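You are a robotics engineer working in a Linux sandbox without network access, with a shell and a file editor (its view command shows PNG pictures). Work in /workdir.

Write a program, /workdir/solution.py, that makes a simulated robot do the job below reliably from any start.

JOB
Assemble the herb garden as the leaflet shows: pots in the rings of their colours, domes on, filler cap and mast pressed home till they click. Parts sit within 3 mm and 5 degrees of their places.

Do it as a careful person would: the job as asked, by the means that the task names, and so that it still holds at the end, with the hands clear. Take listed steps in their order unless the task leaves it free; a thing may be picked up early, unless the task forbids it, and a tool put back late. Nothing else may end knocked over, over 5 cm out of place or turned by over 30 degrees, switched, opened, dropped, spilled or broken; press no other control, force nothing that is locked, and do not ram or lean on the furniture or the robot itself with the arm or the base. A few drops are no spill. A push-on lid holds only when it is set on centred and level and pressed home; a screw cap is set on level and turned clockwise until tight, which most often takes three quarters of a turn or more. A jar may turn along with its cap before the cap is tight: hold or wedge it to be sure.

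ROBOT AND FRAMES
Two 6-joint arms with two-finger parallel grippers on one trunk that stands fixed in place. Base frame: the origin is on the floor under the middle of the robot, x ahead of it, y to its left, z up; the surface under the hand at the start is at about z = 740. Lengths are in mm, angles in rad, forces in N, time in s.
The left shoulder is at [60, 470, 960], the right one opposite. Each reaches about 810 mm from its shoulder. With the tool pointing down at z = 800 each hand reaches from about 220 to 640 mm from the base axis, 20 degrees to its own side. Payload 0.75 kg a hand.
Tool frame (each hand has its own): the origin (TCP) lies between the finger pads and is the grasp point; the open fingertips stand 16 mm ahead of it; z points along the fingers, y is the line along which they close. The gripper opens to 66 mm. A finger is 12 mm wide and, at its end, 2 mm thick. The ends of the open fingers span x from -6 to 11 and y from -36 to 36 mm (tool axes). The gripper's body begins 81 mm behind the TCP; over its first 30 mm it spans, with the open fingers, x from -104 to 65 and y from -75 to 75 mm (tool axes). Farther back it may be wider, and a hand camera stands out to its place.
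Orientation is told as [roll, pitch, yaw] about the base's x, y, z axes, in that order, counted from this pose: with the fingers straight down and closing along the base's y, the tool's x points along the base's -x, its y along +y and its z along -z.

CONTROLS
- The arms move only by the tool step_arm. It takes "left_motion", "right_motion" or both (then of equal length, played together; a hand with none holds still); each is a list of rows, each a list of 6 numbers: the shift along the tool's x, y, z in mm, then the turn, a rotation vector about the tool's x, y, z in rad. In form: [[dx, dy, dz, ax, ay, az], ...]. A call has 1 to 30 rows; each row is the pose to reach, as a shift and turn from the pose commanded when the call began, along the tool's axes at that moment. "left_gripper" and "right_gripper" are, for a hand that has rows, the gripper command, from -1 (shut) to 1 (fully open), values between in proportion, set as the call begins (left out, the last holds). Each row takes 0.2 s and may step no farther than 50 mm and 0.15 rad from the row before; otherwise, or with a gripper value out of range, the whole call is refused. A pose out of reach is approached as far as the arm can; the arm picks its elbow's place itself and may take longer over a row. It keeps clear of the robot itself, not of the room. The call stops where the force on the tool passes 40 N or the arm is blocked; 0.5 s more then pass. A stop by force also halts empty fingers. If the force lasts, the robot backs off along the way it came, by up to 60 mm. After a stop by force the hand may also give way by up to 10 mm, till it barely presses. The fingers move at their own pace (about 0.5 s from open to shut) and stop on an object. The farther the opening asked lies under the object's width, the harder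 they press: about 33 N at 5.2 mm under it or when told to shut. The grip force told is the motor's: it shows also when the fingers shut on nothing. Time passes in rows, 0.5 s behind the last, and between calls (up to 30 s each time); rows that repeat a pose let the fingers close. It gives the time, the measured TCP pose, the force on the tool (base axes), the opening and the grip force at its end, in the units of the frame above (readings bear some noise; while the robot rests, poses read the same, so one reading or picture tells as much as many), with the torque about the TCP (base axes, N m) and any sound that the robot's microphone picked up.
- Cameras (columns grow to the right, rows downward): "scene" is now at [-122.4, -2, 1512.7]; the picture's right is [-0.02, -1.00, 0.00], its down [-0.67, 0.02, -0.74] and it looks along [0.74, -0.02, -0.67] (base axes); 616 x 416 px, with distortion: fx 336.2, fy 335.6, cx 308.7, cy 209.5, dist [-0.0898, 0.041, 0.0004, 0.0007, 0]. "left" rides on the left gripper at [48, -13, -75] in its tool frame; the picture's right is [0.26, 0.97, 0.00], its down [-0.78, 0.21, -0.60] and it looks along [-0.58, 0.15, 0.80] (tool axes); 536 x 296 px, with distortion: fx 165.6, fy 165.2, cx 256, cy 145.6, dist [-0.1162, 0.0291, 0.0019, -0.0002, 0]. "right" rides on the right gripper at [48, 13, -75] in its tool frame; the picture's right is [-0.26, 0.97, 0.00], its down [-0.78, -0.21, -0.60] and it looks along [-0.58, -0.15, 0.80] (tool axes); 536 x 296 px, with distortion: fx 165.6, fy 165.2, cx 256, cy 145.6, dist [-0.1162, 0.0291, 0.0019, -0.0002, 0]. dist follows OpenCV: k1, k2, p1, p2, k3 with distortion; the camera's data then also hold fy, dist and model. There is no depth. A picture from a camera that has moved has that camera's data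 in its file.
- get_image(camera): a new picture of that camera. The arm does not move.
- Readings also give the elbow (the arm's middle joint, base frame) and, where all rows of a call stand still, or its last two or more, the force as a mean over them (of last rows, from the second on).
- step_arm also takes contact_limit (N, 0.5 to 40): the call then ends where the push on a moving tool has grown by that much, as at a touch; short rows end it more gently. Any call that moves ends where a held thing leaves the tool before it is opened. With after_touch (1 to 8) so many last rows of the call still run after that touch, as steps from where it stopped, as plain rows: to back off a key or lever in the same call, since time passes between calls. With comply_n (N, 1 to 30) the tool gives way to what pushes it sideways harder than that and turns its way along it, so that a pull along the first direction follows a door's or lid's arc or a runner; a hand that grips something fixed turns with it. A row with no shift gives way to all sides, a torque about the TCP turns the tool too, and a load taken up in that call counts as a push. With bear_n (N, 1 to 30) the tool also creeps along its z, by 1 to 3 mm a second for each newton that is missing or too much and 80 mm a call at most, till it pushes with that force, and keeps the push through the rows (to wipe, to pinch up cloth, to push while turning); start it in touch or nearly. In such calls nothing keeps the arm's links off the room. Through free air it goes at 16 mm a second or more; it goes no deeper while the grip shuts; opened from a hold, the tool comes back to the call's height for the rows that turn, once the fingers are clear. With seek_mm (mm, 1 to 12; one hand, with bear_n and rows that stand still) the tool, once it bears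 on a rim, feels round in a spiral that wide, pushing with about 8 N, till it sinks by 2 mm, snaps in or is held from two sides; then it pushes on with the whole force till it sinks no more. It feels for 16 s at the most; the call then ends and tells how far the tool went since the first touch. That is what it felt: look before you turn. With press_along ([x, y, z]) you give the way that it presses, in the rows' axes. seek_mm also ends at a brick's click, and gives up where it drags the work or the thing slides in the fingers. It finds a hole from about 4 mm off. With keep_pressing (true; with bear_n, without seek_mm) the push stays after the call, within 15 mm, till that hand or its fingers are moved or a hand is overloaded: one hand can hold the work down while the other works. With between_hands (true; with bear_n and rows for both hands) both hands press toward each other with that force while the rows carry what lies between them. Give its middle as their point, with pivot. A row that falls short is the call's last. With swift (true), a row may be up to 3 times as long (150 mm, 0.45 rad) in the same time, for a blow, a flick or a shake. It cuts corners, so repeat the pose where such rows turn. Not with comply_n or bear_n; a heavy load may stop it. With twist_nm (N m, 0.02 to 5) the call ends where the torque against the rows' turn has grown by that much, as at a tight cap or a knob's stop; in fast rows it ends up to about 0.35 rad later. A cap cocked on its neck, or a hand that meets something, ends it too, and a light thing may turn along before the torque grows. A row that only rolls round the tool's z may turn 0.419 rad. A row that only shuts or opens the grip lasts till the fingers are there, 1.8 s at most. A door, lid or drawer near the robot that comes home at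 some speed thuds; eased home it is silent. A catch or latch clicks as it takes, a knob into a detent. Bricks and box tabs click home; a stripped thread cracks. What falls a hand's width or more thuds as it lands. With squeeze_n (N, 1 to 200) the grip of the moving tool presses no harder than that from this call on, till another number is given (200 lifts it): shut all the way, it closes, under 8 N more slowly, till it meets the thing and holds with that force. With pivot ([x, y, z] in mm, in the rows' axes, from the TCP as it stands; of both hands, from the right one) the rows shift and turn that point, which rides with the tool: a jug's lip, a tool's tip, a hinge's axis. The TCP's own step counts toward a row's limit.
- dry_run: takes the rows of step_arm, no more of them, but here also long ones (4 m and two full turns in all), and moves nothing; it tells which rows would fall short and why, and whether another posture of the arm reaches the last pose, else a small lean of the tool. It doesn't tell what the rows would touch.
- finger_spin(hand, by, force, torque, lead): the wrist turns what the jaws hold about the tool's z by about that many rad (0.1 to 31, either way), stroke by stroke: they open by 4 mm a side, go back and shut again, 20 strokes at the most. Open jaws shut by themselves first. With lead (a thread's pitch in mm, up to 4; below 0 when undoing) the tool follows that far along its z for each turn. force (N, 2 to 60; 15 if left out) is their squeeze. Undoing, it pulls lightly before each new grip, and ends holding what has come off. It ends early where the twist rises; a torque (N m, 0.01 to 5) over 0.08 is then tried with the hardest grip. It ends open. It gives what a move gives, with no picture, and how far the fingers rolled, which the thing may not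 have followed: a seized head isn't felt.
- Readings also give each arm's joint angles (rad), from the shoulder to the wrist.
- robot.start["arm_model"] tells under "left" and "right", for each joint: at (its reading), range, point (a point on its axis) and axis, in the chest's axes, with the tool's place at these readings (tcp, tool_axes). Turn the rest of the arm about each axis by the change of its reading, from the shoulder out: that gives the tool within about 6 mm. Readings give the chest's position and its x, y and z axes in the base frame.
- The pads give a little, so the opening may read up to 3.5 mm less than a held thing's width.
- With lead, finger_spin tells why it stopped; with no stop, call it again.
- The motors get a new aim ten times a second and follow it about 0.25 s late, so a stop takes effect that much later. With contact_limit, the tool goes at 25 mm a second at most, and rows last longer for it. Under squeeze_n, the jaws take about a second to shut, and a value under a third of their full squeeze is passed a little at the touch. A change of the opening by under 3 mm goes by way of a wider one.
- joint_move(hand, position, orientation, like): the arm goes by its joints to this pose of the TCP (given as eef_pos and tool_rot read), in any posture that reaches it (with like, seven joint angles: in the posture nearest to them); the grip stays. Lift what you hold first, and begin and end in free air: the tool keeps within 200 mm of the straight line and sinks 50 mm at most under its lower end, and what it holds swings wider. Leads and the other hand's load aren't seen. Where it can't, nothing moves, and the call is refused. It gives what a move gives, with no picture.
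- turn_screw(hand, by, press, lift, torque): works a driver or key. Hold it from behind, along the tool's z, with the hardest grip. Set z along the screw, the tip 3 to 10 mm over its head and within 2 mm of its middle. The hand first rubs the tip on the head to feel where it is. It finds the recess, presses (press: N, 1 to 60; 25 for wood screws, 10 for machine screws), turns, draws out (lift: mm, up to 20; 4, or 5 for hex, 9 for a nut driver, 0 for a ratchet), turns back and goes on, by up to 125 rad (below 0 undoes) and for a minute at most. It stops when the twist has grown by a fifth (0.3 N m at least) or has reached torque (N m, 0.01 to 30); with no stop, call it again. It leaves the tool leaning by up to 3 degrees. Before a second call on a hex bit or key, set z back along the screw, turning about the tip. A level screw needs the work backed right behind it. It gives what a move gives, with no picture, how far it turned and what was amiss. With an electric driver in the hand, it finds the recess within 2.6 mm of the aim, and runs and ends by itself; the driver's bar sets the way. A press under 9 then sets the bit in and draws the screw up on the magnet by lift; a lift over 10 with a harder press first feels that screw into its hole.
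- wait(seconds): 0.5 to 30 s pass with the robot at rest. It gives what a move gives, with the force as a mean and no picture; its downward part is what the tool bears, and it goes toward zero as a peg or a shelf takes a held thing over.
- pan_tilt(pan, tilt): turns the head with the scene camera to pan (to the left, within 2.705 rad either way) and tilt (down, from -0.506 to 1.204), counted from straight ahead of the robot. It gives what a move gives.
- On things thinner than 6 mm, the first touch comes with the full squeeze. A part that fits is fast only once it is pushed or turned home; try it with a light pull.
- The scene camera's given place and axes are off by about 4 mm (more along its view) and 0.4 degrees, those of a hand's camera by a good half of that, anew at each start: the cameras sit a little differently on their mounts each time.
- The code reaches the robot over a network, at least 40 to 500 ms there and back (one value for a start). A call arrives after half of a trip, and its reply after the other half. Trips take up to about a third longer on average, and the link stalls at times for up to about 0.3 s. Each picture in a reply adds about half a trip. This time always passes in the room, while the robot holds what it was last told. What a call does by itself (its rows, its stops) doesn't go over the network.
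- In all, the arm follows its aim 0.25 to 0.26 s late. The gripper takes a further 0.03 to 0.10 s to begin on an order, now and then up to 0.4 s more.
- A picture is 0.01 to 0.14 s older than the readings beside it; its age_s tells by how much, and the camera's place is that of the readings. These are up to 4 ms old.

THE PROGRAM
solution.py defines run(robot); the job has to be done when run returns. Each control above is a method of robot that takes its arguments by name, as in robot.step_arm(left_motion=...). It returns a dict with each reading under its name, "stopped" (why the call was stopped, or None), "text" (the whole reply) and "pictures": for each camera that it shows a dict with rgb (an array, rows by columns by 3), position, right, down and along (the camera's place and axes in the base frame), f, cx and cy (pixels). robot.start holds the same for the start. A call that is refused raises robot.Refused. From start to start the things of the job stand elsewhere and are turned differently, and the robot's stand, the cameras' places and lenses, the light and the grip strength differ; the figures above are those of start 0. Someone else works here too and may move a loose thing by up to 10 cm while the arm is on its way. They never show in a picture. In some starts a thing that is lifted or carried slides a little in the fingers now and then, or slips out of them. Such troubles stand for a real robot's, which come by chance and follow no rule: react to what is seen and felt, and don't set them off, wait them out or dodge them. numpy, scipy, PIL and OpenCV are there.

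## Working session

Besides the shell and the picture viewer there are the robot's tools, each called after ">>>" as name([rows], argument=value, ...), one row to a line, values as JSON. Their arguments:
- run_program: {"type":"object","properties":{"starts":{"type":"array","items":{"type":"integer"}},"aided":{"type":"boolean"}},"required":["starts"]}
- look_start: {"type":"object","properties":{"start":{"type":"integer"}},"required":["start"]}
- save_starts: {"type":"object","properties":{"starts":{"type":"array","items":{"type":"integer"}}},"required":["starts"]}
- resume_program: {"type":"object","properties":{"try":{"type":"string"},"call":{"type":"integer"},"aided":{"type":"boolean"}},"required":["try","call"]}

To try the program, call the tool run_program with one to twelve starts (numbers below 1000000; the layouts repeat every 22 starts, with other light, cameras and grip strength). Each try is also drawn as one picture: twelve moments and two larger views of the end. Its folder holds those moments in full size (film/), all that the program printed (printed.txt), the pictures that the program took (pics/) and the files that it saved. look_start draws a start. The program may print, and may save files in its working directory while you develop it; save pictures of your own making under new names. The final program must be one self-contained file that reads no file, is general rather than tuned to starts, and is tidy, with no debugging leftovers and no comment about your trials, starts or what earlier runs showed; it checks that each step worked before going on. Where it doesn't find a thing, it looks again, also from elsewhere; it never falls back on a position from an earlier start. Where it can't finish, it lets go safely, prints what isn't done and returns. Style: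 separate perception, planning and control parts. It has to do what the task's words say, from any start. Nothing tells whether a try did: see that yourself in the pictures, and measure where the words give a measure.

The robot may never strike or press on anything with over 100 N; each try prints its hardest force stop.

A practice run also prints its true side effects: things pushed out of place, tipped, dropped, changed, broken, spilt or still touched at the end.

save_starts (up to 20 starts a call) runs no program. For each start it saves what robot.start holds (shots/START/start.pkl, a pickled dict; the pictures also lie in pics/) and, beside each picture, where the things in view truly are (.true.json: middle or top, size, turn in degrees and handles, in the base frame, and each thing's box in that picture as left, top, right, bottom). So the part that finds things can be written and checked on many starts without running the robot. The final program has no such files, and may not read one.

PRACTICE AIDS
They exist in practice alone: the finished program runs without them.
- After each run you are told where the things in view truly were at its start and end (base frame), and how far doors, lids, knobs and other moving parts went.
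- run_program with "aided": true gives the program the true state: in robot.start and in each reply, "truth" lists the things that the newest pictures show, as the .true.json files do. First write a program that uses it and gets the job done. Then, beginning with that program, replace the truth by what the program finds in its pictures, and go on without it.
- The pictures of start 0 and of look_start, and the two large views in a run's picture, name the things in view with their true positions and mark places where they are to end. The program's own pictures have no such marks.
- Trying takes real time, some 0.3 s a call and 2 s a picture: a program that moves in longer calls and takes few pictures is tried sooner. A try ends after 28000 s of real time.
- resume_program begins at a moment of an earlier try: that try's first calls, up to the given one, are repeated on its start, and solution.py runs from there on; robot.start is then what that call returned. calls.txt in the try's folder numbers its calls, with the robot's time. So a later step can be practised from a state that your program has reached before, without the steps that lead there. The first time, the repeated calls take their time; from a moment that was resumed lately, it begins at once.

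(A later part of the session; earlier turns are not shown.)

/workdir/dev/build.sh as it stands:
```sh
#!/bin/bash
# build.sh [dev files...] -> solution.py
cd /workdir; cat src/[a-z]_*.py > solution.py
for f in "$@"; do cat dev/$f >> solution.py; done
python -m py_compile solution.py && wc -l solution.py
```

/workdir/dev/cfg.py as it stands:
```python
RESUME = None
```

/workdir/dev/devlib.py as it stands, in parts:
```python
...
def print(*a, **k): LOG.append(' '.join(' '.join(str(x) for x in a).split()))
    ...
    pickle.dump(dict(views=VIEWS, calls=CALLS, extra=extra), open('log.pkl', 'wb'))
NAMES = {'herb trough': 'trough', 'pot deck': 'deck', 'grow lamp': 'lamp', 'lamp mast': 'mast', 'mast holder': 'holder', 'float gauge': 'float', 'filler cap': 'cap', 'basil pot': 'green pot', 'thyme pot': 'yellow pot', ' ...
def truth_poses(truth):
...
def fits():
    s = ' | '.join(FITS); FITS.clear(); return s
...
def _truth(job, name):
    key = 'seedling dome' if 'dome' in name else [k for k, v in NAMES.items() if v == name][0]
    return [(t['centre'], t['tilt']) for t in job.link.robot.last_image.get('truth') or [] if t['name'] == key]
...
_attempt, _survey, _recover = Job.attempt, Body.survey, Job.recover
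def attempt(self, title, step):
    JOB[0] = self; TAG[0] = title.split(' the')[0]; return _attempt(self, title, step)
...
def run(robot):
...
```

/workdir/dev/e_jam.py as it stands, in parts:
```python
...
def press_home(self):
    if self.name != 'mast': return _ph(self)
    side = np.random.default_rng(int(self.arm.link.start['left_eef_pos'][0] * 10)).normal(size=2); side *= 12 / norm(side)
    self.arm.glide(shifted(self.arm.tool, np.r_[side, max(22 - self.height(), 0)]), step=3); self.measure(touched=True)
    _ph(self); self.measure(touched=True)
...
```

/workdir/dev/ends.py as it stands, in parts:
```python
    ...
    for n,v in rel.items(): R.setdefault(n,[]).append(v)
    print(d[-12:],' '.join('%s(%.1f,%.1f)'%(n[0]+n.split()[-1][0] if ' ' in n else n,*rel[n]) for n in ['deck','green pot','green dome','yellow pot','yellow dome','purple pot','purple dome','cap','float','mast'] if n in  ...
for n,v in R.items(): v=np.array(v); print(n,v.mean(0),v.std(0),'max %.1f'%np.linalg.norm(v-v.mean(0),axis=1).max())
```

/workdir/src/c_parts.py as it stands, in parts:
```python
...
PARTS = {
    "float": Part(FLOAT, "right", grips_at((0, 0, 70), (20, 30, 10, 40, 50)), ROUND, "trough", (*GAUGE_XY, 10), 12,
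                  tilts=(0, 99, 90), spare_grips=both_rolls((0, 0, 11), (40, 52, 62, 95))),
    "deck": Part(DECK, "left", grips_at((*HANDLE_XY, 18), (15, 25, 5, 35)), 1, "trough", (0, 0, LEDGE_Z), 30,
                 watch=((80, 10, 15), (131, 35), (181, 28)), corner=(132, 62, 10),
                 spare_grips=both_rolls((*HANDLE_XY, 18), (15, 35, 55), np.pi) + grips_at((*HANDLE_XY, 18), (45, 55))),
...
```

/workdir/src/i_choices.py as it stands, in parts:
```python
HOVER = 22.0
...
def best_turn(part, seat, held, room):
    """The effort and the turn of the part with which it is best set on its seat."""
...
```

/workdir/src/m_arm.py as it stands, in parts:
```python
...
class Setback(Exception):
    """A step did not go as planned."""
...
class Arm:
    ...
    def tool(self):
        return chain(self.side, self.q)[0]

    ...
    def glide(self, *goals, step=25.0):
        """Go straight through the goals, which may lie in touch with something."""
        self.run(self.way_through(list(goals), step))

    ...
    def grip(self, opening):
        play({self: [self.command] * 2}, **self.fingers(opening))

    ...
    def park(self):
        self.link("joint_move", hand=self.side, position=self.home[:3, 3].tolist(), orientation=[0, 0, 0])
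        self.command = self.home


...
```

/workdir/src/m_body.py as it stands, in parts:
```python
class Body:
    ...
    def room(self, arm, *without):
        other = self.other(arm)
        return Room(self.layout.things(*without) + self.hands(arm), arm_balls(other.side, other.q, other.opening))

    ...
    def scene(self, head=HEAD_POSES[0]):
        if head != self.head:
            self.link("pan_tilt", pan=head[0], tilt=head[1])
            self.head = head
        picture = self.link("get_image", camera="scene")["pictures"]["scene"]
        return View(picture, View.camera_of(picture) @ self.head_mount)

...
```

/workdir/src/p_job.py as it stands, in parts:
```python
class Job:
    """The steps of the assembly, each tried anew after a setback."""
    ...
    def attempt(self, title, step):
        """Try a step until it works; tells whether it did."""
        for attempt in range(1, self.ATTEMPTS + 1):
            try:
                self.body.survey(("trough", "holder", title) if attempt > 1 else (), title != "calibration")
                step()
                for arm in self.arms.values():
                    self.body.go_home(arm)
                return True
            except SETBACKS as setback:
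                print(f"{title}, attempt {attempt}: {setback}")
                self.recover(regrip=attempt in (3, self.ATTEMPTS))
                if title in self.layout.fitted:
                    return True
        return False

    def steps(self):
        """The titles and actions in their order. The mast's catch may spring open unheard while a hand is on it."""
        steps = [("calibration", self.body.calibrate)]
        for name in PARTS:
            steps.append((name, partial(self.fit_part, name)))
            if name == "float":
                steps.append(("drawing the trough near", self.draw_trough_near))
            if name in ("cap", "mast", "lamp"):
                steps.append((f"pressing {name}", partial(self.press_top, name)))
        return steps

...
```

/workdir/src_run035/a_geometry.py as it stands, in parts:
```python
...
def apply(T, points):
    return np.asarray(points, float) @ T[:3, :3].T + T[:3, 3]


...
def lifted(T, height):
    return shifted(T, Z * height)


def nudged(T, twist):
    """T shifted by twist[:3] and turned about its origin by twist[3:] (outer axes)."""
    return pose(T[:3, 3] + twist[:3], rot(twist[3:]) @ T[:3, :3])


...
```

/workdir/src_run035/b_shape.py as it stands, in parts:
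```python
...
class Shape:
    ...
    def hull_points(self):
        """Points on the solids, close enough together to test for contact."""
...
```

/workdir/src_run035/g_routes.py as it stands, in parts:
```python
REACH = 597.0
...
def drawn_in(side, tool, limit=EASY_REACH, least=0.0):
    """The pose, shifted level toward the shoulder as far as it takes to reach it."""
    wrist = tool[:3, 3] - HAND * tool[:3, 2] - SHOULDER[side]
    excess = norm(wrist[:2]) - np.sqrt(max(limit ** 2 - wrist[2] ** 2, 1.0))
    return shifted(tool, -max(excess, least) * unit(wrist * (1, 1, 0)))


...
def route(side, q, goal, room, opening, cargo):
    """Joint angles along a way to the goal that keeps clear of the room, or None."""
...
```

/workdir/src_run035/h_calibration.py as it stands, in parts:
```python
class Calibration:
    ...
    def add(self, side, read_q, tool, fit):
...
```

```bash
cd /workdir/dev; cat > e_slip.py <<'E'
_carry = Job.carry_over
DROPPED = set(); RNG = [None]
CHANCE = {'float': .3, 'deck': .2, 'cap': .4, 'green pot': .3, 'yellow pot': .3, 'purple pot': .3, 'green dome': .4, 'yellow dome': .4, 'purple dome': .4, 'mast': .7, 'lamp': .7}
def carry_over(self, arm):
    name = arm.cargo
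    if RNG[0] is None: RNG[0] = np.random.default_rng(int(self.link.start['left_eef_pos'][0] * 10))
    if name not in DROPPED:
        DROPPED.add(name); u, f, r = RNG[0].uniform(), RNG[0].uniform(0.05, 0.45), RNG[0].normal(size=3)
        if u < CHANCE[name]:
            part, seat = PARTS[name], self.layout.seat(name)
            held = arm.held @ inv(best_turn(part, seat, arm.held, self.body.room(arm))[1])
            goal = drawn_in(arm.side, lifted(seat, part.entry + HOVER + 25) @ inv(held), REACH - 10)
            path = route(arm.side, arm.q, goal, self.body.room(arm), arm.opening, apply(arm.held, part.shape.hull_points()))
            if path:
                n = max(1, int(len(path) * f)); arm.run(path[:n])
                try: arm.glide(nudged(arm.tool, np.r_[0, 0, 0, r * 0.15]))
                except Setback: pass
                arm.grip(66); arm.grip(0); self.body.scene()
                print('DROPPED', name, 'from', arm.tool[:3, 3], _truth(self, name))
                raise Setback('drop')
    return _carry(self, arm)
Job.carry_over = carry_over
def recover(self, regrip):
    print('SETBACK', fits(), '' if sys.exc_info()[0] is Setback else traceback.format_exc()[-600:]); _recover(self, regrip)
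Job.recover = recover
def assemble(self):
    for arm in self.arms.values(): arm.park()
    bad = []
    for title, step in self.steps():
        if 'dome' in title and title.replace('dome', 'pot') in bad: continue
        name = title.replace('pressing ', '')
        if name in bad or name in PARTS and PARTS[name].base in bad: continue
        if not self.attempt(title, step):
            bad.append(title)
            if title == 'calibration': break
    print('failed:', bad)
Job.assemble = assemble
E
./build.sh devlib.py cfg.py e_slip.py
```

```text
2475 solution.py
```

>>> run_program(starts=[387,388,389,390,391,392,393,394,395,396,397,398], aided=true)

```text
start 387: the program ran to its end; ended at 1178 s after 656 calls; force stops 0; side effects: none; picture: runs/038_start387/film.png
truly, at the start (base frame, mm): herb trough middle [507.0, -27.0, 776.0], turned -120.0 degrees; float gauge middle [454.0, -234.0, 781.0], turned -95.0 degrees; pot deck middle [443.0, 314.0, 755.0], turned -83.0 degrees; basil pot middle [346.0, -282.0, 777.0], turned -124.0 degrees; seedling dome middle [448.0, -476.0, 761.0], turned -103.0 degrees; thyme pot middle [528.0, -243.0, 777.0], turned -100.0 degrees; seedling dome middle [714.0, -361.0, 761.0], turned -110.0 degrees; sage pot middle [442.0, -306.0, 777.0], turned -59.0 degrees; seedling dome middle [551.0, -428.0, 761.0], turned -122.0 degrees; grow lamp middle [628.0, 347.0, 755.0], turned -72.0 degrees; filler cap middle [457.0, -390.0, 748.0], turned -83.0 degrees; lamp mast middle [628.0, -261.0, 863.0], turned -95.0 degrees; mast holder middle [628.0, -261.0, 760.0], turned -95.0 degrees
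truly, at the end (base frame, mm): herb trough middle [421.0, 0.0, 776.0], turned -91.0 degrees; float gauge middle [418.0, -163.0, 755.0], turned 65.0 degrees; pot deck middle [403.0, 0.0, 817.0], turned -91.0 degrees; basil pot middle [418.0, 91.0, 799.0], turned -35.0 degrees; seedling dome middle [418.0, 92.0, 834.0], turned 2.0 degrees; thyme pot middle [417.0, 25.0, 799.0], turned 168.0 degrees; seedling dome middle [417.0, 24.0, 834.0], turned -67.0 degrees; sage pot middle [416.0, -40.0, 799.0], turned -50.0 degrees; seedling dome middle [416.0, -41.0, 834.0], turned -78.0 degrees; grow lamp middle [451.0, 0.0, 976.0], turned -91.0 degrees; filler cap middle [374.0, -103.0, 817.0], turned -90.0 degrees; lamp mast middle [491.0, 0.0, 877.0], turned -91.0 degrees; mast holder middle [628.0, -266.0, 760.0], turned -93.0 degrees
failed: ['float']

start 388: the program ran to its end; ended at 1102 s after 609 calls; force stops 0; side effects: none; picture: runs/038_start388/film.png
truly, at the start (base frame, mm): herb trough middle [542.0, -12.0, 776.0], turned -101.0 degrees; float gauge middle [425.0, -214.0, 781.0], turned -66.0 degrees; pot deck middle [539.0, 337.0, 755.0], turned -93.0 degrees; basil pot middle [386.0, -418.0, 777.0], turned -68.0 degrees; seedling dome middle [491.0, -440.0, 761.0], turned -91.0 degrees; thyme pot middle [541.0, -230.0, 777.0], turned -78.0 degrees; seedling dome middle [645.0, -335.0, 761.0], turned -81.0 degrees; sage pot middle [343.0, -225.0, 777.0], turned -71.0 degrees; seedling dome middle [636.0, -404.0, 761.0], turned -92.0 degrees; grow lamp middle [737.0, 289.0, 755.0], turned -58.0 degrees; filler cap middle [464.0, -292.0, 748.0], turned -83.0 degrees; lamp mast middle [628.0, -253.0, 863.0], turned -85.0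 degrees; mast holder middle [628.0, -253.0, 760.0], turned -85.0 degrees
truly, at the end (base frame, mm): herb trough middle [381.0, -11.0, 776.0], turned -107.0 degrees; float gauge middle [361.0, -114.0, 791.0], turned -38.0 degrees; pot deck middle [364.0, -5.0, 817.0], turned -107.0 degrees; basil pot middle [405.0, 78.0, 799.0], turned 50.0 degrees; seedling dome middle [404.0, 78.0, 834.0], turned 12.0 degrees; thyme pot middle [385.0, 15.0, 799.0], turned -51.0 degrees; seedling dome middle [365.0, -48.0, 834.0], turned -68.0 degrees; sage pot middle [366.0, -48.0, 799.0], turned -52.0 degrees; seedling dome middle [384.0, 15.0, 834.0], turned -52.0 degrees; grow lamp middle [410.0, -20.0, 976.0], turned -107.0 degrees; filler cap middle [307.0, -96.0, 817.0], turned -41.0 degrees; lamp mast middle [448.0, -31.0, 877.0], turned -16.0 degrees; mast holder middle [628.0, -253.0, 760.0], turned -85.0 degrees
failed: []

start 389: the program ran to its end; ended at 1911 s after 1161 calls; force stops 0; side effects: hg cap on the floor; picture: runs/038_start389/film.png
truly, at the start (base frame, mm): herb trough middle [540.0, -7.0, 776.0], turned -84.0 degrees; float gauge middle [443.0, -237.0, 781.0], turned -130.0 degrees; pot deck middle [516.0, 340.0, 755.0], turned -84.0 degrees; basil pot middle [357.0, -402.0, 777.0], turned -99.0 degrees; seedling dome middle [493.0, -436.0, 761.0], turned -114.0 degrees; thyme pot middle [522.0, -215.0, 777.0], turned -79.0 degrees; seedling dome middle [636.0, -348.0, 761.0], turned -54.0 degrees; sage pot middle [356.0, -209.0, 777.0], turned -109.0 degrees; seedling dome middle [660.0, -463.0, 761.0], turned -93.0 degrees; grow lamp middle [758.0, 276.0, 755.0], turned -111.0 degrees; filler cap middle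 [542.0, -306.0, 748.0], turned -87.0 degrees; lamp mast middle [628.0, -238.0, 863.0], turned -74.0 degrees; mast holder middle [628.0, -238.0, 760.0], turned -74.0 degrees
truly, at the end (base frame, mm): herb trough middle [374.0, -3.0, 776.0], turned -90.0 degrees; float gauge middle [385.0, -107.0, 791.0], turned -131.0 degrees; pot deck middle [356.0, -3.0, 817.0], turned -90.0 degrees; basil pot middle [371.0, 90.0, 799.0], turned 20.0 degrees; seedling dome middle [369.0, -44.0, 834.0], turned -46.0 degrees; thyme pot middle [370.0, 22.0, 799.0], turned -61.0 degrees; seedling dome middle [370.0, 89.0, 834.0], turned -10.0 degrees; sage pot middle [370.0, -44.0, 799.0], turned -133.0 degrees; seedling dome middle [370.0, 22.0, 834.0], turned -8.0 degrees; grow lamp middle [404.0, -3.0, 977.0], turned -91.0 degrees; lamp mast middle [444.0, -3.0, 877.0], turned 89.0 degrees
failed: ['cap']

start 390: the program ran to its end; ended at 1332 s after 638 calls; force stops 0; side effects: none; picture: runs/038_start390/film.png
truly, at the start (base frame, mm): herb trough middle [500.0, -11.0, 776.0], turned -101.0 degrees; float gauge middle [353.0, -207.0, 781.0], turned -107.0 degrees; pot deck middle [479.0, 327.0, 755.0], turned -98.0 degrees; basil pot middle [376.0, -367.0, 777.0], turned -96.0 degrees; seedling dome middle [547.0, -473.0, 761.0], turned -71.0 degrees; thyme pot middle [551.0, -256.0, 777.0], turned -88.0 degrees; seedling dome middle [635.0, -345.0, 761.0], turned -83.0 degrees; sage pot middle [476.0, -343.0, 777.0], turned -85.0 degrees; seedling dome middle [710.0, -442.0, 761.0], turned -106.0 degrees; grow lamp middle [652.0, 304.0, 755.0], turned -81.0 degrees; filler cap middle [561.0, -377.0, 748.0], turned -99.0 degrees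; lamp mast middle [635.0, -251.0, 863.0], turned -81.0 degrees; mast holder middle [635.0, -251.0, 760.0], turned -81.0 degrees
truly, at the end (base frame, mm): herb trough middle [379.0, -18.0, 776.0], turned -107.0 degrees; float gauge middle [358.0, -120.0, 791.0], turned -94.0 degrees; pot deck middle [362.0, -12.0, 817.0], turned -107.0 degrees; basil pot middle [402.0, 71.0, 799.0], turned -132.0 degrees; seedling dome middle [402.0, 71.0, 834.0], turned -45.0 degrees; thyme pot middle [384.0, 9.0, 799.0], turned -129.0 degrees; seedling dome middle [363.0, -54.0, 834.0], turned 102.0 degrees; sage pot middle [364.0, -54.0, 799.0], turned -48.0 degrees; seedling dome middle [780.0, -391.0, 761.0], turned -34.0 degrees; grow lamp middle [407.0, -27.0, 976.0], turned -107.0 degrees; filler cap middle [305.0, -103.0, 817.0], turned -56.0 degrees; lamp mast middle [445.0, -39.0, 877.0], turned -17.0 degrees
failed: ['yellow dome']

start 391: the program ran to its end; ended at 1492 s after 865 calls; force stops 0; side effects: none; picture: runs/038_start391/film.png
truly, at the start (base frame, mm): herb trough middle [506.0, 4.0, 776.0], turned -90.0 degrees; float gauge middle [362.0, -212.0, 781.0], turned -89.0 degrees; pot deck middle [467.0, 296.0, 755.0], turned -93.0 degrees; basil pot middle [380.0, -336.0, 777.0], turned -99.0 degrees; seedling dome middle [474.0, -432.0, 761.0], turned -85.0 degrees; thyme pot middle [540.0, -218.0, 777.0], turned -86.0 degrees; seedling dome middle [642.0, -322.0, 761.0], turned -100.0 degrees; sage pot middle [482.0, -321.0, 777.0], turned -103.0 degrees; seedling dome middle [558.0, -443.0, 761.0], turned -101.0 degrees; grow lamp middle [671.0, 281.0, 755.0], turned -100.0 degrees; filler cap middle [432.0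, -247.0, 748.0], turned -120.0 degrees; lamp mast middle [625.0, -200.0, 863.0], turned -97.0 degrees; mast holder middle [625.0, -200.0, 760.0], turned -97.0 degrees
truly, at the end (base frame, mm): herb trough middle [375.0, -10.0, 776.0], turned -101.0 degrees; float gauge middle [366.0, -114.0, 791.0], turned -100.0 degrees; pot deck middle [356.0, -5.0, 817.0], turned -101.0 degrees; basil pot middle [217.0, -261.0, 766.0], turned -85.0 degrees; seedling dome middle [374.0, 17.0, 834.0], turned -20.0 degrees; thyme pot middle [374.0, 17.0, 799.0], turned 90.0 degrees; seedling dome middle [642.0, -322.0, 761.0], turned -100.0 degrees; sage pot middle [361.0, -47.0, 799.0], turned -68.0 degrees; seedling dome middle [361.0, -48.0, 834.0], turned -78.0 degrees; grow lamp middle [404.0, -15.0, 976.0], turned -102.0 degrees; filler cap middle [309.0, -102.0, 817.0], turned -101.0 degrees; lamp mast middle [443.0, -23.0, 877.0], turned -12.0 degrees
failed: ['green pot']

start 392: the program ran to its end; ended at 1666 s after 871 calls; force stops 0; side effects: hg dome0 on the floor; picture: runs/038_start392/film.png
truly, at the start (base frame, mm): herb trough middle [544.0, -37.0, 776.0], turned -86.0 degrees; float gauge middle [513.0, -242.0, 781.0], turned -88.0 degrees; pot deck middle [484.0, 295.0, 755.0], turned -107.0 degrees; basil pot middle [369.0, -289.0, 777.0], turned -84.0 degrees; seedling dome middle [446.0, -460.0, 761.0], turned -56.0 degrees; thyme pot middle [600.0, -227.0, 777.0], turned -94.0 degrees; seedling dome middle [644.0, -350.0, 761.0], turned -77.0 degrees; sage pot middle [451.0, -325.0, 777.0], turned -84.0 degrees; seedling dome middle [526.0, -428.0, 761.0], turned -90.0 degrees; grow lamp middle [686.0, 322.0,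 755.0], turned -98.0 degrees; filler cap middle [524.0, -297.0, 748.0], turned -87.0 degrees; lamp mast middle [693.0, -228.0, 863.0], turned -89.0 degrees; mast holder middle [693.0, -228.0, 760.0], turned -89.0 degrees
truly, at the end (base frame, mm): herb trough middle [382.0, -18.0, 776.0], turned -103.0 degrees; float gauge middle [370.0, -121.0, 791.0], turned -31.0 degrees; pot deck middle [364.0, -13.0, 817.0], turned -103.0 degrees; basil pot middle [398.0, 73.0, 799.0], turned 155.0 degrees; thyme pot middle [383.0, 8.0, 799.0], turned -47.0 degrees; seedling dome middle [397.0, 72.0, 834.0], turned -42.0 degrees; sage pot middle [368.0, -55.0, 799.0], turned -13.0 degrees; seedling dome middle [382.0, 8.0, 834.0], turned -43.0 degrees; grow lamp middle [686.0, 322.0, 755.0], turned -98.0 degrees; filler cap middle [313.0, -108.0, 817.0], turned -67.0 degrees; lamp mast middle [663.0, -88.0, 748.0], turned 117.0 degrees
failed: ['purple dome', 'mast']

start 393: the program ran to its end; ended at 1211 s after 749 calls; force stops 0; side effects: none; picture: runs/038_start393/film.png
truly, at the start (base frame, mm): herb trough middle [549.0, -37.0, 776.0], turned -103.0 degrees; float gauge middle [466.0, -257.0, 781.0], turned -104.0 degrees; pot deck middle [394.0, 291.0, 755.0], turned -87.0 degrees; basil pot middle [463.0, -412.0, 777.0], turned -89.0 degrees; seedling dome middle [539.0, -440.0, 761.0], turned -93.0 degrees; thyme pot middle [556.0, -241.0, 777.0], turned -88.0 degrees; seedling dome middle [675.0, -331.0, 761.0], turned -87.0 degrees; sage pot middle [382.0, -276.0, 777.0], turned -105.0 degrees; seedling dome middle [611.0, -453.0, 761.0], turned -66.0 degrees; grow lamp middle [556.0, 321.0, 755.0], turned -94.0 degrees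; filler cap middle [560.0, -312.0, 748.0], turned -84.0 degrees; lamp mast middle [652.0, -254.0, 863.0], turned -90.0 degrees; mast holder middle [652.0, -254.0, 760.0], turned -90.0 degrees
truly, at the end (base frame, mm): herb trough middle [373.0, -26.0, 776.0], turned -113.0 degrees; float gauge middle [342.0, -126.0, 791.0], turned 138.0 degrees; pot deck middle [355.0, -18.0, 817.0], turned -114.0 degrees; basil pot middle [405.0, 61.0, 799.0], turned 7.0 degrees; seedling dome middle [522.0, -159.0, 761.0], turned 19.0 degrees; thyme pot middle [378.0, 0.0, 799.0], turned 176.0 degrees; seedling dome middle [351.0, -60.0, 834.0], turned -170.0 degrees; sage pot middle [352.0, -60.0, 799.0], turned -82.0 degrees; seedling dome middle [404.0, 60.0, 834.0], turned -24.0 degrees; grow lamp middle [556.0, 321.0, 755.0], turned -94.0 degrees; filler cap middle [288.0, -102.0, 817.0], turned -93.0 degrees; lamp mast middle [696.0, -204.0, 748.0], turned -153.0 degrees
failed: ['yellow dome', 'mast']

start 394: the program ran to its end; ended at 933 s after 562 calls; force stops 0; side effects: none; picture: runs/038_start394/film.png
truly, at the start (base frame, mm): herb trough middle [575.0, -39.0, 776.0], turned -93.0 degrees; float gauge middle [418.0, -190.0, 781.0], turned -90.0 degrees; pot deck middle [430.0, 308.0, 755.0], turned -85.0 degrees; basil pot middle [360.0, -323.0, 777.0], turned -96.0 degrees; seedling dome middle [421.0, -466.0, 761.0], turned -98.0 degrees; thyme pot middle [546.0, -273.0, 777.0], turned -95.0 degrees; seedling dome middle [627.0, -356.0, 761.0], turned -81.0 degrees; sage pot middle [451.0, -304.0, 777.0], turned -67.0 degrees; seedling dome middle [661.0, -462.0, 761.0], turned -95.0 degrees; grow lamp middle [604.0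, 264.0, 755.0], turned -82.0 degrees; filler cap middle [493.0, -391.0, 748.0], turned -77.0 degrees; lamp mast middle [641.0, -241.0, 863.0], turned -102.0 degrees; mast holder middle [641.0, -241.0, 760.0], turned -102.0 degrees
truly, at the end (base frame, mm): herb trough middle [381.0, -18.0, 776.0], turned -103.0 degrees; float gauge middle [369.0, -122.0, 791.0], turned -118.0 degrees; pot deck middle [364.0, -13.0, 817.0], turned -103.0 degrees; basil pot middle [397.0, 75.0, 799.0], turned 20.0 degrees; seedling dome middle [397.0, 74.0, 834.0], turned -16.0 degrees; thyme pot middle [597.0, -44.0, 766.0], turned -45.0 degrees; seedling dome middle [368.0, -56.0, 834.0], turned -57.0 degrees; sage pot middle [368.0, -55.0, 799.0], turned -36.0 degrees; seedling dome middle [661.0, -462.0, 761.0], turned -95.0 degrees; grow lamp middle [410.0, -25.0, 976.0], turned -102.0 degrees; filler cap middle [313.0, -108.0, 817.0], turned -5.0 degrees; lamp mast middle [449.0, -33.0, 877.0], turned -12.0 degrees
failed: ['yellow pot']

start 395: the program ran to its end; ended at 1167 s after 680 calls; force stops 0; side effects: none; picture: runs/038_start395/film.png
truly, at the start (base frame, mm): herb trough middle [499.0, -17.0, 776.0], turned -76.0 degrees; float gauge middle [325.0, -158.0, 781.0], turned -91.0 degrees; pot deck middle [478.0, 298.0, 755.0], turned -100.0 degrees; basil pot middle [378.0, -398.0, 777.0], turned -96.0 degrees; seedling dome middle [463.0, -465.0, 761.0], turned -62.0 degrees; thyme pot middle [553.0, -227.0, 777.0], turned -91.0 degrees; seedling dome middle [701.0, -354.0, 761.0], turned -64.0 degrees; sage pot middle [378.0, -323.0, 777.0], turned -84.0 degrees; seedling dome middle [655.0, -461.0, 761.0], turned -107.0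 degrees; grow lamp middle [658.0, 328.0, 755.0], turned -102.0 degrees; filler cap middle [538.0, -308.0, 748.0], turned -112.0 degrees; lamp mast middle [643.0, -267.0, 863.0], turned -91.0 degrees
truly, at the end (base frame, mm): herb trough middle [379.0, 8.0, 776.0], turned -89.0 degrees; float gauge middle [392.0, -96.0, 791.0], turned -106.0 degrees; pot deck middle [360.0, 7.0, 817.0], turned -89.0 degrees; basil pot middle [373.0, 99.0, 799.0], turned -124.0 degrees; seedling dome middle [374.0, 33.0, 834.0], turned 13.0 degrees; thyme pot middle [374.0, 34.0, 799.0], turned -46.0 degrees; seedling dome middle [375.0, -33.0, 834.0], turned -33.0 degrees; sage pot middle [375.0, -33.0, 799.0], turned -55.0 degrees; seedling dome middle [373.0, 98.0, 834.0], turned -49.0 degrees; grow lamp middle [409.0, 8.0, 976.0], turned -89.0 degrees; filler cap middle [334.0, -97.0, 817.0], turned -96.0 degrees; lamp mast middle [448.0, 9.0, 877.0], turned -179.0 degrees; mast holder middle [643.0, -268.0, 760.0], turned -92.0 degrees
failed: []

start 396: the program ran to its end; ended at 1088 s after 625 calls; force stops 0; side effects: none; picture: runs/038_start396/film.png
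truly, at the start (base frame, mm): herb trough middle [563.0, -26.0, 776.0], turned -98.0 degrees; float gauge middle [408.0, -164.0, 781.0], turned -105.0 degrees; pot deck middle [441.0, 296.0, 755.0], turned -93.0 degrees; basil pot middle [372.0, -375.0, 777.0], turned -56.0 degrees; seedling dome middle [463.0, -443.0, 761.0], turned -100.0 degrees; thyme pot middle [526.0, -246.0, 777.0], turned -81.0 degrees; seedling dome middle [644.0, -340.0, 761.0], turned -78.0 degrees; sage pot middle [384.0, -263.0, 777.0], turned -54.0 degrees; seedling dome middle [626.0, -438.0, 761.0], turned -52.0 degrees; grow lamp middle [619.0, 284.0, 755.0], turned -72.0 degrees; filler cap middle [466.0, -332.0, 748.0], turned -66.0 degrees; lamp mast middle [626.0, -256.0, 863.0], turned -82.0 degrees
truly, at the end (base frame, mm): herb trough middle [379.0, -15.0, 776.0], turned -102.0 degrees; float gauge middle [368.0, -118.0, 791.0], turned 98.0 degrees; pot deck middle [360.0, -11.0, 817.0], turned -102.0 degrees; basil pot middle [393.0, 75.0, 799.0], turned -14.0 degrees; seedling dome middle [364.0, -55.0, 834.0], turned -53.0 degrees; thyme pot middle [379.0, 11.0, 799.0], turned -35.0 degrees; seedling dome middle [864.0, -489.0, 761.0], turned -78.0 degrees; sage pot middle [365.0, -54.0, 799.0], turned -37.0 degrees; seedling dome middle [392.0, 75.0, 834.0], turned 11.0 degrees; grow lamp middle [408.0, -20.0, 976.0], turned -103.0 degrees; filler cap middle [310.0, -107.0, 817.0], turned -19.0 degrees; lamp mast middle [447.0, -29.0, 877.0], turned -103.0 degrees; mast holder middle [625.0, -256.0, 760.0], turned -82.0 degrees
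failed: ['yellow dome']

start 397: the program ran to its end; ended at 1283 s after 905 calls; force stops 0; side effects: none; picture: runs/038_start397/film.png
truly, at the start (base frame, mm): herb trough middle [578.0, -9.0, 776.0], turned -82.0 degrees; float gauge middle [429.0, -175.0, 781.0], turned -70.0 degrees; pot deck middle [418.0, 308.0, 755.0], turned -95.0 degrees; basil pot middle [369.0, -361.0, 777.0], turned -88.0 degrees; seedling dome middle [455.0, -408.0, 761.0], turned -126.0 degrees; thyme pot middle [561.0, -229.0, 777.0], turned -110.0 degrees; seedling dome middle [692.0, -324.0, 761.0], turned -63.0 degrees; sage pot middle [477.0, -305.0, 777.0], turned -96.0 degrees; seedling dome middle [548.0, -461.0, 761.0], turned -74.0 degrees; grow lamp middle [574.0, 283.0, 755.0], turned -84.0 degrees; filler cap middle [608.0, -333.0, 748.0], turned -74.0 degrees; lamp mast middle [672.0, -215.0, 863.0], turned -88.0 degrees; mast holder middle [672.0, -215.0, 760.0], turned -88.0 degrees
truly, at the end (base frame, mm): herb trough middle [382.0, 0.0, 776.0], turned -90.0 degrees; float gauge middle [392.0, -103.0, 791.0], turned -70.0 degrees; pot deck middle [362.0, 0.0, 817.0], turned -90.0 degrees; basil pot middle [376.0, 91.0, 799.0], turned -110.0 degrees; seedling dome middle [376.0, -42.0, 834.0], turned -77.0 degrees; thyme pot middle [376.0, 25.0, 799.0], turned -77.0 degrees; seedling dome middle [376.0, 91.0, 834.0], turned -18.0 degrees; sage pot middle [376.0, -41.0, 799.0], turned -50.0 degrees; seedling dome middle [376.0, 25.0, 834.0], turned -15.0 degrees; grow lamp middle [411.0, 0.0, 976.0], turned -90.0 degrees; filler cap middle [294.0, -233.0, 757.0], turned 90.0 degrees; lamp mast middle [451.0, 0.0, 877.0],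 turned 0.0 degrees
failed: ['cap']

start 398: the program ran to its end; ended at 1598 s after 1107 calls; force stops 0; side effects: none; picture: runs/038_start398/film.png
truly, at the start (base frame, mm): herb trough middle [554.0, -40.0, 776.0], turned -98.0 degrees; float gauge middle [399.0, -166.0, 781.0], turned -75.0 degrees; pot deck middle [471.0, 287.0, 755.0], turned -86.0 degrees; basil pot middle [349.0, -330.0, 777.0], turned -96.0 degrees; seedling dome middle [539.0, -436.0, 761.0], turned -66.0 degrees; thyme pot middle [550.0, -269.0, 777.0], turned -87.0 degrees; seedling dome middle [641.0, -343.0, 761.0], turned -107.0 degrees; sage pot middle [468.0, -301.0, 777.0], turned -97.0 degrees; seedling dome middle [624.0, -475.0, 761.0], turned -109.0 degrees; grow lamp middle [696.0, 272.0, 755.0], turned -59.0 degrees; filler cap middle [424.0, -383.0, 748.0], turned -55.0 degrees; lamp mast middle [635.0, -245.0, 863.0], turned -90.0 degrees; mast holder middle [635.0, -245.0, 760.0], turned -90.0 degrees
truly, at the end (base frame, mm): herb trough middle [377.0, -11.0, 776.0], turned -101.0 degrees; float gauge middle [369.0, -115.0, 791.0], turned -44.0 degrees; pot deck middle [360.0, -8.0, 817.0], turned -101.0 degrees; basil pot middle [391.0, 81.0, 799.0], turned 15.0 degrees; seedling dome middle [365.0, -51.0, 834.0], turned 5.0 degrees; thyme pot middle [379.0, 16.0, 799.0], turned -82.0 degrees; seedling dome middle [524.0, -320.0, 761.0], turned -85.0 degrees; sage pot middle [365.0, -50.0, 799.0], turned -59.0 degrees; seedling dome middle [390.0, 80.0, 834.0], turned -45.0 degrees; grow lamp middle [407.0, -17.0, 976.0], turned -100.0 degrees; filler cap middle [444.0, -258.0, 748.0], turned 139.0 degrees; lamp mast middle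 [446.0, -24.0, 877.0], turned -10.0 degrees
failed: ['cap', 'yellow dome']
```

```bash
cd /workdir; grep -c DROPPED runs/038_*/log.txt | cut -d: -f2 | paste -sd+ | bc; for f in runs/038_*/log.txt; do echo "## $f"; grep -E "^DROPPED|attempt [2-6]|While|Traceback|failed" $f | sed 's/; the commanded.*//' | awk '{k=$0; gsub(/attempt [0-9]/,"",k); if(k!=p) print; p=k}' | sed 's/\.0//g' | cut -c1-150; done
```

```text
## runs/038_start387/log.txt
DROPPED float from [ 455.43 -230.2 887.71] [([421, -157, 755], 90)]
While backing off: the float has slipped out of the hand
float, attempt 2: no way to hold the float
DROPPED cap from [ 4355 -321.75 888.27] [([321, -532, 748], 0)]
While backing off: the cap has slipped out of the hand
DROPPED yellow pot from [ 516.87 -251.95 867.84] [([487, -330, 766], 80)]
While backing off: the yellow pot has slipped out of the hand
DROPPED mast from [ 608.27 -232.69 965.69] [([611, -193, 748], 90)]
While backing off: the mast has slipped out of the hand
mast, attempt 2: stopped in row 6 (right hand): the held thing left the tool
While backing off: the mast has slipped out of the hand
DROPPED lamp from [627.84 353.44 909.75] [([638, 364, 755], 0)]
While backing off: the lamp has slipped out of the hand
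failed: ['float']
## runs/038_start388/log.txt
DROPPED yellow dome from [ 567.75 -310.25 927.33] [([404, 77, 834], 0), ([645, -335, 761], 0), ([553, -290, 761], 0)]
While backing off: the yellow dome has slipped out of the hand
DROPPED lamp from [661.99 283.7 861.73] [([717, 286, 755], 0)]
While backing off: the lamp has slipped out of the hand
lamp, attempt 2: stopped in row 6 (left hand): the held thing left the tool
While backing off: the lamp has slipped out of the hand
failed: []
## runs/038_start389/log.txt
DROPPED cap from [ 439.65 -342.32 877.73] [([481, -340, 748], 180)]
While backing off: the cap has slipped out of the hand
cap, attempt 2: stopped in row 15 (right hand): the held thing left the tool
While backing off: the cap has slipped out of the hand
cap, attempt 3: the cap is not found
DROPPED purple pot from [ 360.8 -207.22 872.54] [([363, -177, 777], 0)]
While backing off: the purple pot has slipped out of the hand
DROPPED yellow dome from [ 595.9 -347.57 922.94] [([493, -436, 761], 0), ([370, 89, 834], 0), ([500, -158, 761], 0)]
While backing off: the yellow dome has slipped out of the hand
DROPPED mast from [ 584.35 -179.81 985.25] [([526, -302, 748], 90)]
While backing off: the mast has slipped out of the hand
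mast, attempt 2: the mast does not line up with its seat
failed: ['cap']
## runs/038_start390/log.txt
While backing off: the yellow pot has slipped out of the hand
DROPPED yellow dome from [ 681.29 -434.7 841.37] [([400, 69, 834], 0), ([635, -345, 761], 0), ([780, -391, 761], 180)]
While backing off: the yellow dome has slipped out of the hand
yellow dome, attempt 2: no way to hold the yellow dome
DROPPED purple dome from [ 595.62 -349.18 863.14] [([400, 69, 834], 0), ([679, -342, 762], 180), ([780, -391, 761], 180)]
While backing off: the purple dome has slipped out of the hand
purple dome, attempt 2: the purple dome is not where it was
DROPPED lamp from [ 646.76 3205 1054.6 ] [([646, 331, 755], 0)]
While backing off: the lamp has slipped out of the hand
failed: ['yellow dome']
## runs/038_start391/log.txt
DROPPED green pot from [ 378.38 -236.45 948. ] [([217, -261, 766], 80)]
While backing off: the green pot has slipped out of the hand
green pot, attempt 2: the green pot is not found
DROPPED yellow pot from [ 491.13 -151.54 898.35] [([429, -187, 766], 80)]
While backing off: the yellow pot has slipped out of the hand
yellow pot, attempt 2: the yellow pot is not seen in the hand
DROPPED purple dome from [ 513.67 -360.89 896.41] [([374, 17, 834], 0), ([642, -322, 761], 0), ([487, -325, 761], 0)]
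While backing off: the purple dome has slipped out of the hand
DROPPED lamp from [ 678.69 272.6 1028.63] [([681, 286, 755], 0)]
While backing off: the lamp has slipped out of the hand
failed: ['green pot']
## runs/038_start392/log.txt
DROPPED float from [ 518.24 -216.66 925.1 ] [([608, -321, 751], 100)]
While backing off: the float has slipped out of the hand
float, attempt 2: no way to hold the float
DROPPED deck from [449.59 329.42 904.47] [([501, 309, 755], 0)]
While backing off: the deck has slipped out of the hand
DROPPED cap from [ 522.76 -310.35 822.7 ] [([513, -327, 748], 0)]
While backing off: the cap has slipped out of the hand
DROPPED green pot from [ 371.45 -244.85 956.98] [([301, -293, 766], 80)]
While backing off: the green pot has slipped out of the hand
DROPPED purple pot from [ 449.24 -319.99 9173] [([673, -306, 765], 80)]
While backing off: the purple pot has slipped out of the hand
DROPPED green dome from [ 442.79 -455.8 875.96] [([528, -1100, 21], 0), ([639, -354, 761], 0), ([526, -428, 761], 0)]
While backing off: the green dome has slipped out of the hand
yellow dome, attempt 2: the yellow dome is not found
purple dome, attempt 2: the purple dome is not found
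DROPPED mast from [ 616.21 -171.3 983.35] [([663, -88, 748], 90)]
While backing off: the mast has slipped out of the hand
mast, attempt 2: no way to hold the mast
failed: ['purple dome', 'mast']
## runs/038_start393/log.txt
DROPPED float from [ 477.33 -2377 923.41] [([507, -293, 751], 100)]
While backing off: the float has slipped out of the hand
float, attempt 2: the trough is not where it was
float, attempt 3: the float is not seen in the hand
DROPPED yellow pot from [ 520.6 -191.55 881.26] [([437, -165, 766], 80)]
While backing off: the yellow pot has slipped out of the hand
DROPPED yellow dome from [ 471. -244.71 847.65] [([522, -159, 761], 180), ([675, -331, 761], 0), ([404, 60, 834], 0)]
While backing off: the yellow dome has slipped out of the hand
yellow dome, attempt 2: the yellow dome is not where it was
DROPPED purple dome from [ 640.18 -336.93 851.54] [([522, -159, 761], 180), ([589, -386, 761], 0), ([404, 60, 834], 0)]
While backing off: the purple dome has slipped out of the hand
While backing off: the mast has slipped out of the hand
DROPPED mast from [ 5854 -198.24 9909] [([696, -204, 748], 90)]
mast, attempt 2: drop
While backing off: the mast has slipped out of the hand
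mast, attempt 3: no way to hold the mast
failed: ['yellow dome', 'mast']
## runs/038_start394/log.txt
DROPPED deck from [385.21 307.61 904.4 ] [([432, 283, 755], 0)]
While backing off: the deck has slipped out of the hand
DROPPED cap from [ 494.95 -384.27 866.29] [([494, -291, 758], 86)]
While backing off: the cap has slipped out of the hand
DROPPED yellow pot from [ 543.86 -162.58 876.6 ] [([597, -44, 766], 80)]
yellow pot, attempt 2: drop
While backing off: the yellow pot has slipped out of the hand
yellow pot, attempt 3: no way to hold the yellow pot
DROPPED green dome from [ 417.92 -337.43 896.53] [([420, -336, 761], 0), ([627, -356, 761], 0), ([661, -462, 761], 0)]
While backing off: the green dome has slipped out of the hand
DROPPED mast from [ 626.24 -217.44 9778] [([636, -219, 895], 5)]
failed: ['yellow pot']
## runs/038_start395/log.txt
DROPPED deck from [4102 336.93 834.9 ] [([441, 337, 755], 0)]
While backing off: the deck has slipped out of the hand
DROPPED yellow pot from [461.26 -99.71 927.33] [([514, -72, 777], 0)]
While backing off: the yellow pot has slipped out of the hand
DROPPED green dome from [ 584.48 -3319 926.26] [([463, -465, 761], 0), ([701, -354, 761], 0), ([553, -352, 761], 0)]
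While backing off: the green dome has slipped out of the hand
DROPPED yellow dome from [ 444.48 -401.19 899.27] [([443, -439, 761], 0), ([701, -354, 761], 0), ([372, 98, 834], 0)]
While backing off: the yellow dome has slipped out of the hand
DROPPED mast from [ 625.5 -264.61 968.86] [([551, -367, 748], 90)]
While backing off: the mast has slipped out of the hand
failed: []
## runs/038_start396/log.txt
DROPPED float from [ 400.48 -172.99 881.99] [([428, -87, 751], 100)]
While backing off: the float has slipped out of the hand
DROPPED green pot from [ 2978 -337.68 876. ] [([320, -264, 766], 80)]
green pot, attempt 2: drop
While backing off: the green pot has slipped out of the hand
DROPPED yellow dome from [ 618.45 -339.97 1006.14] [([463, -443, 761], 0), ([864, -489, 761], 0), ([392, 75, 834], 0)]
While backing off: the yellow dome has slipped out of the hand
yellow dome, attempt 2: no way to hold the yellow dome
DROPPED mast from [ 607.87 -238.93 969.82] [([595, -181, 748], 90)]
While backing off: the mast has slipped out of the hand
DROPPED lamp from [618.59 289.81 865.35] [([620, 284, 755], 0)]
While backing off: the lamp has slipped out of the hand
failed: ['yellow dome']
## runs/038_start397/log.txt
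DROPPED float from [ 444.21 -168.93 925.96] [([502, -196, 751], 100)]
While backing off: the float has slipped out of the hand
DROPPED cap from [ 607.72 -329.19 905.56] [([642, -363, 757], 90)]
While backing off: the cap has slipped out of the hand
cap, attempt 2: the cap does not go in
cap, attempt 4: the cap does not click
cap, attempt 5: the cap does not go in
failed: ['cap']
## runs/038_start398/log.txt
DROPPED float from [ 418.78 -159.47 924.61] [([470, -242, 751], 100)]
While backing off: the float has slipped out of the hand
float, attempt 2: stopped in row 2 (right hand): the held thing left the tool
While backing off: the float has slipped out of the hand
DROPPED deck from [412.9 310.69 825.12] [([447, 299, 755], 0)]
While backing off: the deck has slipped out of the hand
DROPPED cap from [ 421.7 -384.85 826.1 ] [([432, -390, 748], 180)]
While backing off: the cap has slipped out of the hand
cap, attempt 2: the cap does not go in
cap, attempt 4: the cap is not where it was
cap, attempt 5: the cap does not go in
DROPPED yellow dome from [ 617.22 -355.25 821.7 ] [([539, -436, 761], 0), ([498, -398, 764], 90), ([390, 80, 834], 0)]
While backing off: the yellow dome has slipped out of the hand
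yellow dome, attempt 2: the yellow dome is not where it was
yellow dome, attempt 6: a pose was out of reach
While backing off: the right arm cannot reach there
DROPPED purple dome from [ 534.45 -444.37 877.2 ] [([354, -568, 761], 0), ([524, -320, 761], 0), ([390, 80, 834], 0)]
While backing off: the purple dome has slipped out of the hand
DROPPED mast from [ 613.24 -223.11 973.26] [([601, -185, 857], 18)]
failed: ['cap', 'yellow dome']bash: bc: command not found
```

```bash
cd /workdir; show(){ awk "/DROPPED $2/{f=1} f" runs/038_start$1/log.txt | grep -v "^While\|^SETBACK$" | sed 's/trough [01][^|]*|//g; s/deck [01][^|]*|//g' | head -$3 | cut -c1-190; echo; }; show 398 cap 12; show 397 cap 14; show 393 "yellow dome" 12; show 398 "yellow dome" 14; sed -n '/^def refine/,$p' src/d_view.py
```

```text
DROPPED cap from [ 421.7 -384.85 826.1 ] [([432.0, -390.0, 748.0], 180)]
cap, attempt 1: drop
== cap1: call 236, t=375
v92 search ['trough', 'holder', 'cap'] missing []
v93 search ['cap'] missing []
inspected cap [ 426.47 -393.06 748.5 ] (426 -393 740) tilt 0 TRUE [([432.0, -390.0, 748.0], 180)]
v98 close_in cap [0.04 1.77 0.58 0.2 0.04 0.16] lean 5 cap 0.88/81 | cap 0.89/84 | cap 0.70/67 | cap 0.88/85 | cap 0.85/82
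v99 holds cap opening 34.9 tilt 2.5 slip [-0.1 -0.3 0.47] 2.0 cap 0.83/60
v100 off [ 1.34 3.42 35.17] rot [-0.3 -0.92 -0.9 ] F [-0.4, 1.4, 2.6]   cap 0.92/64 TRUE [ 2.07 3.96 34.2 ] tilt 177
v101 off [ 1.1 2.21 21.85] rot [-0.11 -0.99 -0.15] F [0.5, 0.5, 2.2]   cap 0.84/58 TRUE [ 1.28 2.78 21.2 ] tilt 177
v102 off [ 1.62 1.75 13.67] rot [-0.48 -0.61 -0.1 ] F [-1.9, -1.3, 1.2]   cap 0.88/61 TRUE [ 2.26 2.98 13.2 ] tilt 177
v103 off [-0.52 1.3 18.22] rot [ 0.21 -0.45 -0.05] F [1.0, 0.3, -2.7]   cap 0.85/59 TRUE [ 0.29 2.59 17.2 ] tilt 178

DROPPED cap from [ 607.72 -329.19 905.56] [([642.0, -363.0, 757.0], 90)]
cap, attempt 1: drop
== cap1: call 170, t=281
v66 search ['trough', 'holder', 'cap'] missing []
v67 search ['cap'] missing []
inspected cap [ 637.11 -360.16 758. ] (646 -360 758) tilt 90 TRUE [([642.0, -363.0, 757.0], 90)]
v72 close_in cap [-0.88 1.24 -0.26 0.07 0.07 0.18] lean 35 cap 0.76/75 | cap 0.72/70 | cap 0.63/60 | cap 0.76/72 | cap 0.74/71
v73 holds cap opening 34.3 tilt 88.0 slip [-0.82 0.11 -0.16] 1.8 cap 0.77/52 | cap 0.80/52 | cap 0.64/53
v74 holds cap opening 34.3 tilt 87.7 slip [-0.06 -0.03 0.12] 0.4 cap 0.85/56
put down [('cap', '(641 -405 758) tilt 90')] lean 38
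v79 close_in cap [-0.07 0.22 0.46 -0.3 0.04 0.09] lean 44 cap 0.96/95 | cap 0.87/82 | cap 0.78/74 | cap 0.73/69 | cap 0.69/65
v80 holds cap opening 34.9 tilt 91.4 slip [ 0.4 -0.55 -0.31] 1.7 cap 0.89/66
v81 off [-1.2 2.9 34.17] rot [-0.38 0.27 0.16] F [0.4, 0.7, 2.6]   cap 0.80/56 | cap 0.81/57 TRUE [ 2. 1.5 35.2] tilt 180
v82 off [ 1.18 -0.73 21.83] rot [0.12 0.19 0.14] F [0.1, 0.0, 2.2]   cap 0.86/61 TRUE [ 5. -2.5 22.2] tilt 180

DROPPED yellow dome from [ 471. -244.71 847.65] [([522.0, -159.0, 761.0], 180), ([675.0, -331.0, 761.0], 0), ([404.0, 60.0, 834.0], 0)]
yellow dome, attempt 1: drop
== yellow dome1: call 540, t=796
v222 search ['trough', 'holder', 'yellow dome'] missing []
v223 search ['yellow dome'] missing []
inspected yellow dome [ 521.57 -161.66 757.5 ] (522 -162 783) tilt 180 TRUE [([522.0, -159.0, 761.0], 180), ([675.0, -331.0, 761.0], 0), ([404.0, 60.0, 834.0], 0)]
yellow dome, attempt 2: the yellow dome is not where it was
SETBACK green dome 0.58/108 | green dome 0.56/117 | green dome 0.40/115
== yellow dome2: call 556, t=835
v227 search ['trough', 'holder', 'yellow dome'] missing []
v228 search ['yellow dome'] missing []
inspected yellow dome [ 522.21 -162.24 757.5 ] (522 -162 783) tilt 180 TRUE [([522.0, -159.0, 761.0], 180), ([675.0, -331.0, 761.0], 0), ([404.0, 60.0, 834.0], 0)]

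DROPPED yellow dome from [ 617.22 -355.25 821.7 ] [([539.0, -436.0, 761.0], 0), ([498.0, -398.0, 764.0], 90), ([390.0, 80.0, 834.0], 0)]
yellow dome, attempt 1: drop
== yellow dome1: call 741, t=1023
v305 search ['trough', 'holder', 'yellow dome'] missing ['yellow dome']
v306 search ['yellow dome'] missing []
v307 search ['yellow dome'] missing []
inspected yellow dome [ 501.14 -404.19 763.5 ] (476 -410 764) tilt 90 TRUE [([539.0, -436.0, 761.0], 0), ([498.0, -398.0, 764.0], 90), ([390.0, 80.0, 834.0], 0)]
yellow dome, attempt 2: the yellow dome is not where it was
SETBACK green dome 0.33/73
== yellow dome2: call 754, t=1053
v309 search ['trough', 'holder', 'yellow dome'] missing ['yellow dome']
v310 search ['yellow dome'] missing []
v311 search ['yellow dome'] missing []
inspected yellow dome [ 500.78 -402.61 763.5 ] (476 -410 764) tilt 90 TRUE [([539.0, -436.0, 761.0], 0), ([498.0, -398.0, 764.0], 90), ([390.0, 80.0, 834.0], 0)]

def refine(views, shape, start, prior, reaches=(4, 3, 2, 1.5, 1.5)):
    """Fit the shape's edges from the start pose on, held loosely to the prior.

    Blown-out faces look larger than they are; by how many pixels is the seventh unknown.
    """
    T, fit = start, prior
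    stiffness = block_diag(inv(prior.slack @ prior.slack.T), 1 / GLARE ** 2)
    for reach in reaches:
        outlines = [o for o in (Outline(view, shape, T) for view in views) if len(o)]
        if sum(map(len, outlines)) < 8:
            return Fit(prior.T, prior.slack)
        matches = [o.match(reach) for o in outlines]
        offset, clarity = np.hstack(matches)
        jacobian = np.vstack([np.c_[o.jacobian(), o.glare(m[0])] for o, m in zip(outlines, matches)])
        weight = np.hstack([o.weight for o in outlines])
        pull, step = stiffness @ np.r_[twist_between(T, prior.T), GLARE], np.r_[np.zeros(6), GLARE]
        for width in np.geomspace(reach * 0.6, max(0.4, reach * 0.25), 4):
            miss = offset - jacobian @ step
            trust = weight * clarity * (clarity > 0.08) / (1 + (miss / width) ** 2) ** 2 / 0.6 ** 2
            normal = jacobian.T @ (jacobian * trust[:, None]) + stiffness
            step = np.linalg.solve(normal, jacobian.T @ (trust * offset) + pull)
        T = nudged(T, step[:6])
        good = (clarity > 0.15) & (np.abs(offset - jacobian @ step) < 0.9)
        slack = np.linalg.cholesky(inv(0.3 * normal + 0.7 * stiffness)[:6, :6])
        fit = Fit(T, slack, float(weight @ good / weight.sum()), int(good.sum()))
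    return fit


def likely_starts(views, shape, prior, slack, count=4):
    """The few poses around the prior whose edges the pictures bear out best, by a random search."""
    draws = np.random.default_rng(0).normal(size=(3000, 6)) * np.linspace(0.2, 1.3, 3000)[:, None]
    tables = []
    for outline in (Outline(view, shape, prior) for view in views):
        if len(outline):
            gain = outline.jacobian() @ slack
            reach = int(np.clip(3 * np.linalg.norm(gain, axis=1).max(), 4, 40))
            table = cv2.GaussianBlur(outline.responses(reach)[1].astype(np.float32), (9, 1), 1.6)
            tables.append((gain, table * outline.weight[:, None]))
    if not tables:
        return [prior]

    def merit(samples):
        total = -0.1 * (samples ** 2).sum(1)
        for gain, table in tables:
            cell = np.rint(2 * samples @ gain.T + table.shape[1] // 2).astype(int).clip(0, table.shape[1] - 1)
            total += table[np.arange(len(table)), cell].sum(1)
        return total

    leaders = draws[np.argsort(-merit(draws))[:12]]
    for scale in (0.5, 0.3, 0.15, 0.08):
        trials = leaders[:, None] + scale * draws[::30]
        leaders = trials[np.arange(12), merit(trials.reshape(-1, 6)).reshape(12, -1).argmax(1)]
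    gain, chosen = np.vstack([gain for gain, _ in tables]), []
    for leader in leaders[np.argsort(-merit(leaders))]:
        if all(np.abs(gain @ (leader - other)).mean() > 1.2 for other in chosen):
            chosen.append(leader)
    return [nudged(prior, slack @ leader) for leader in chosen[:count]]


def locate(views, shape, prior):
    """The best fit of the shape near the prior."""
    def merit(fit):
        stray = np.linalg.solve(prior.slack, twist_between(prior.T, fit.T))
        return fit.support - 0.003 * stray @ stray

    starts = [prior.T] + likely_starts(views, shape, prior.T, prior.slack)
    return max((refine(views, shape, start, prior) for start in starts), key=merit)
```

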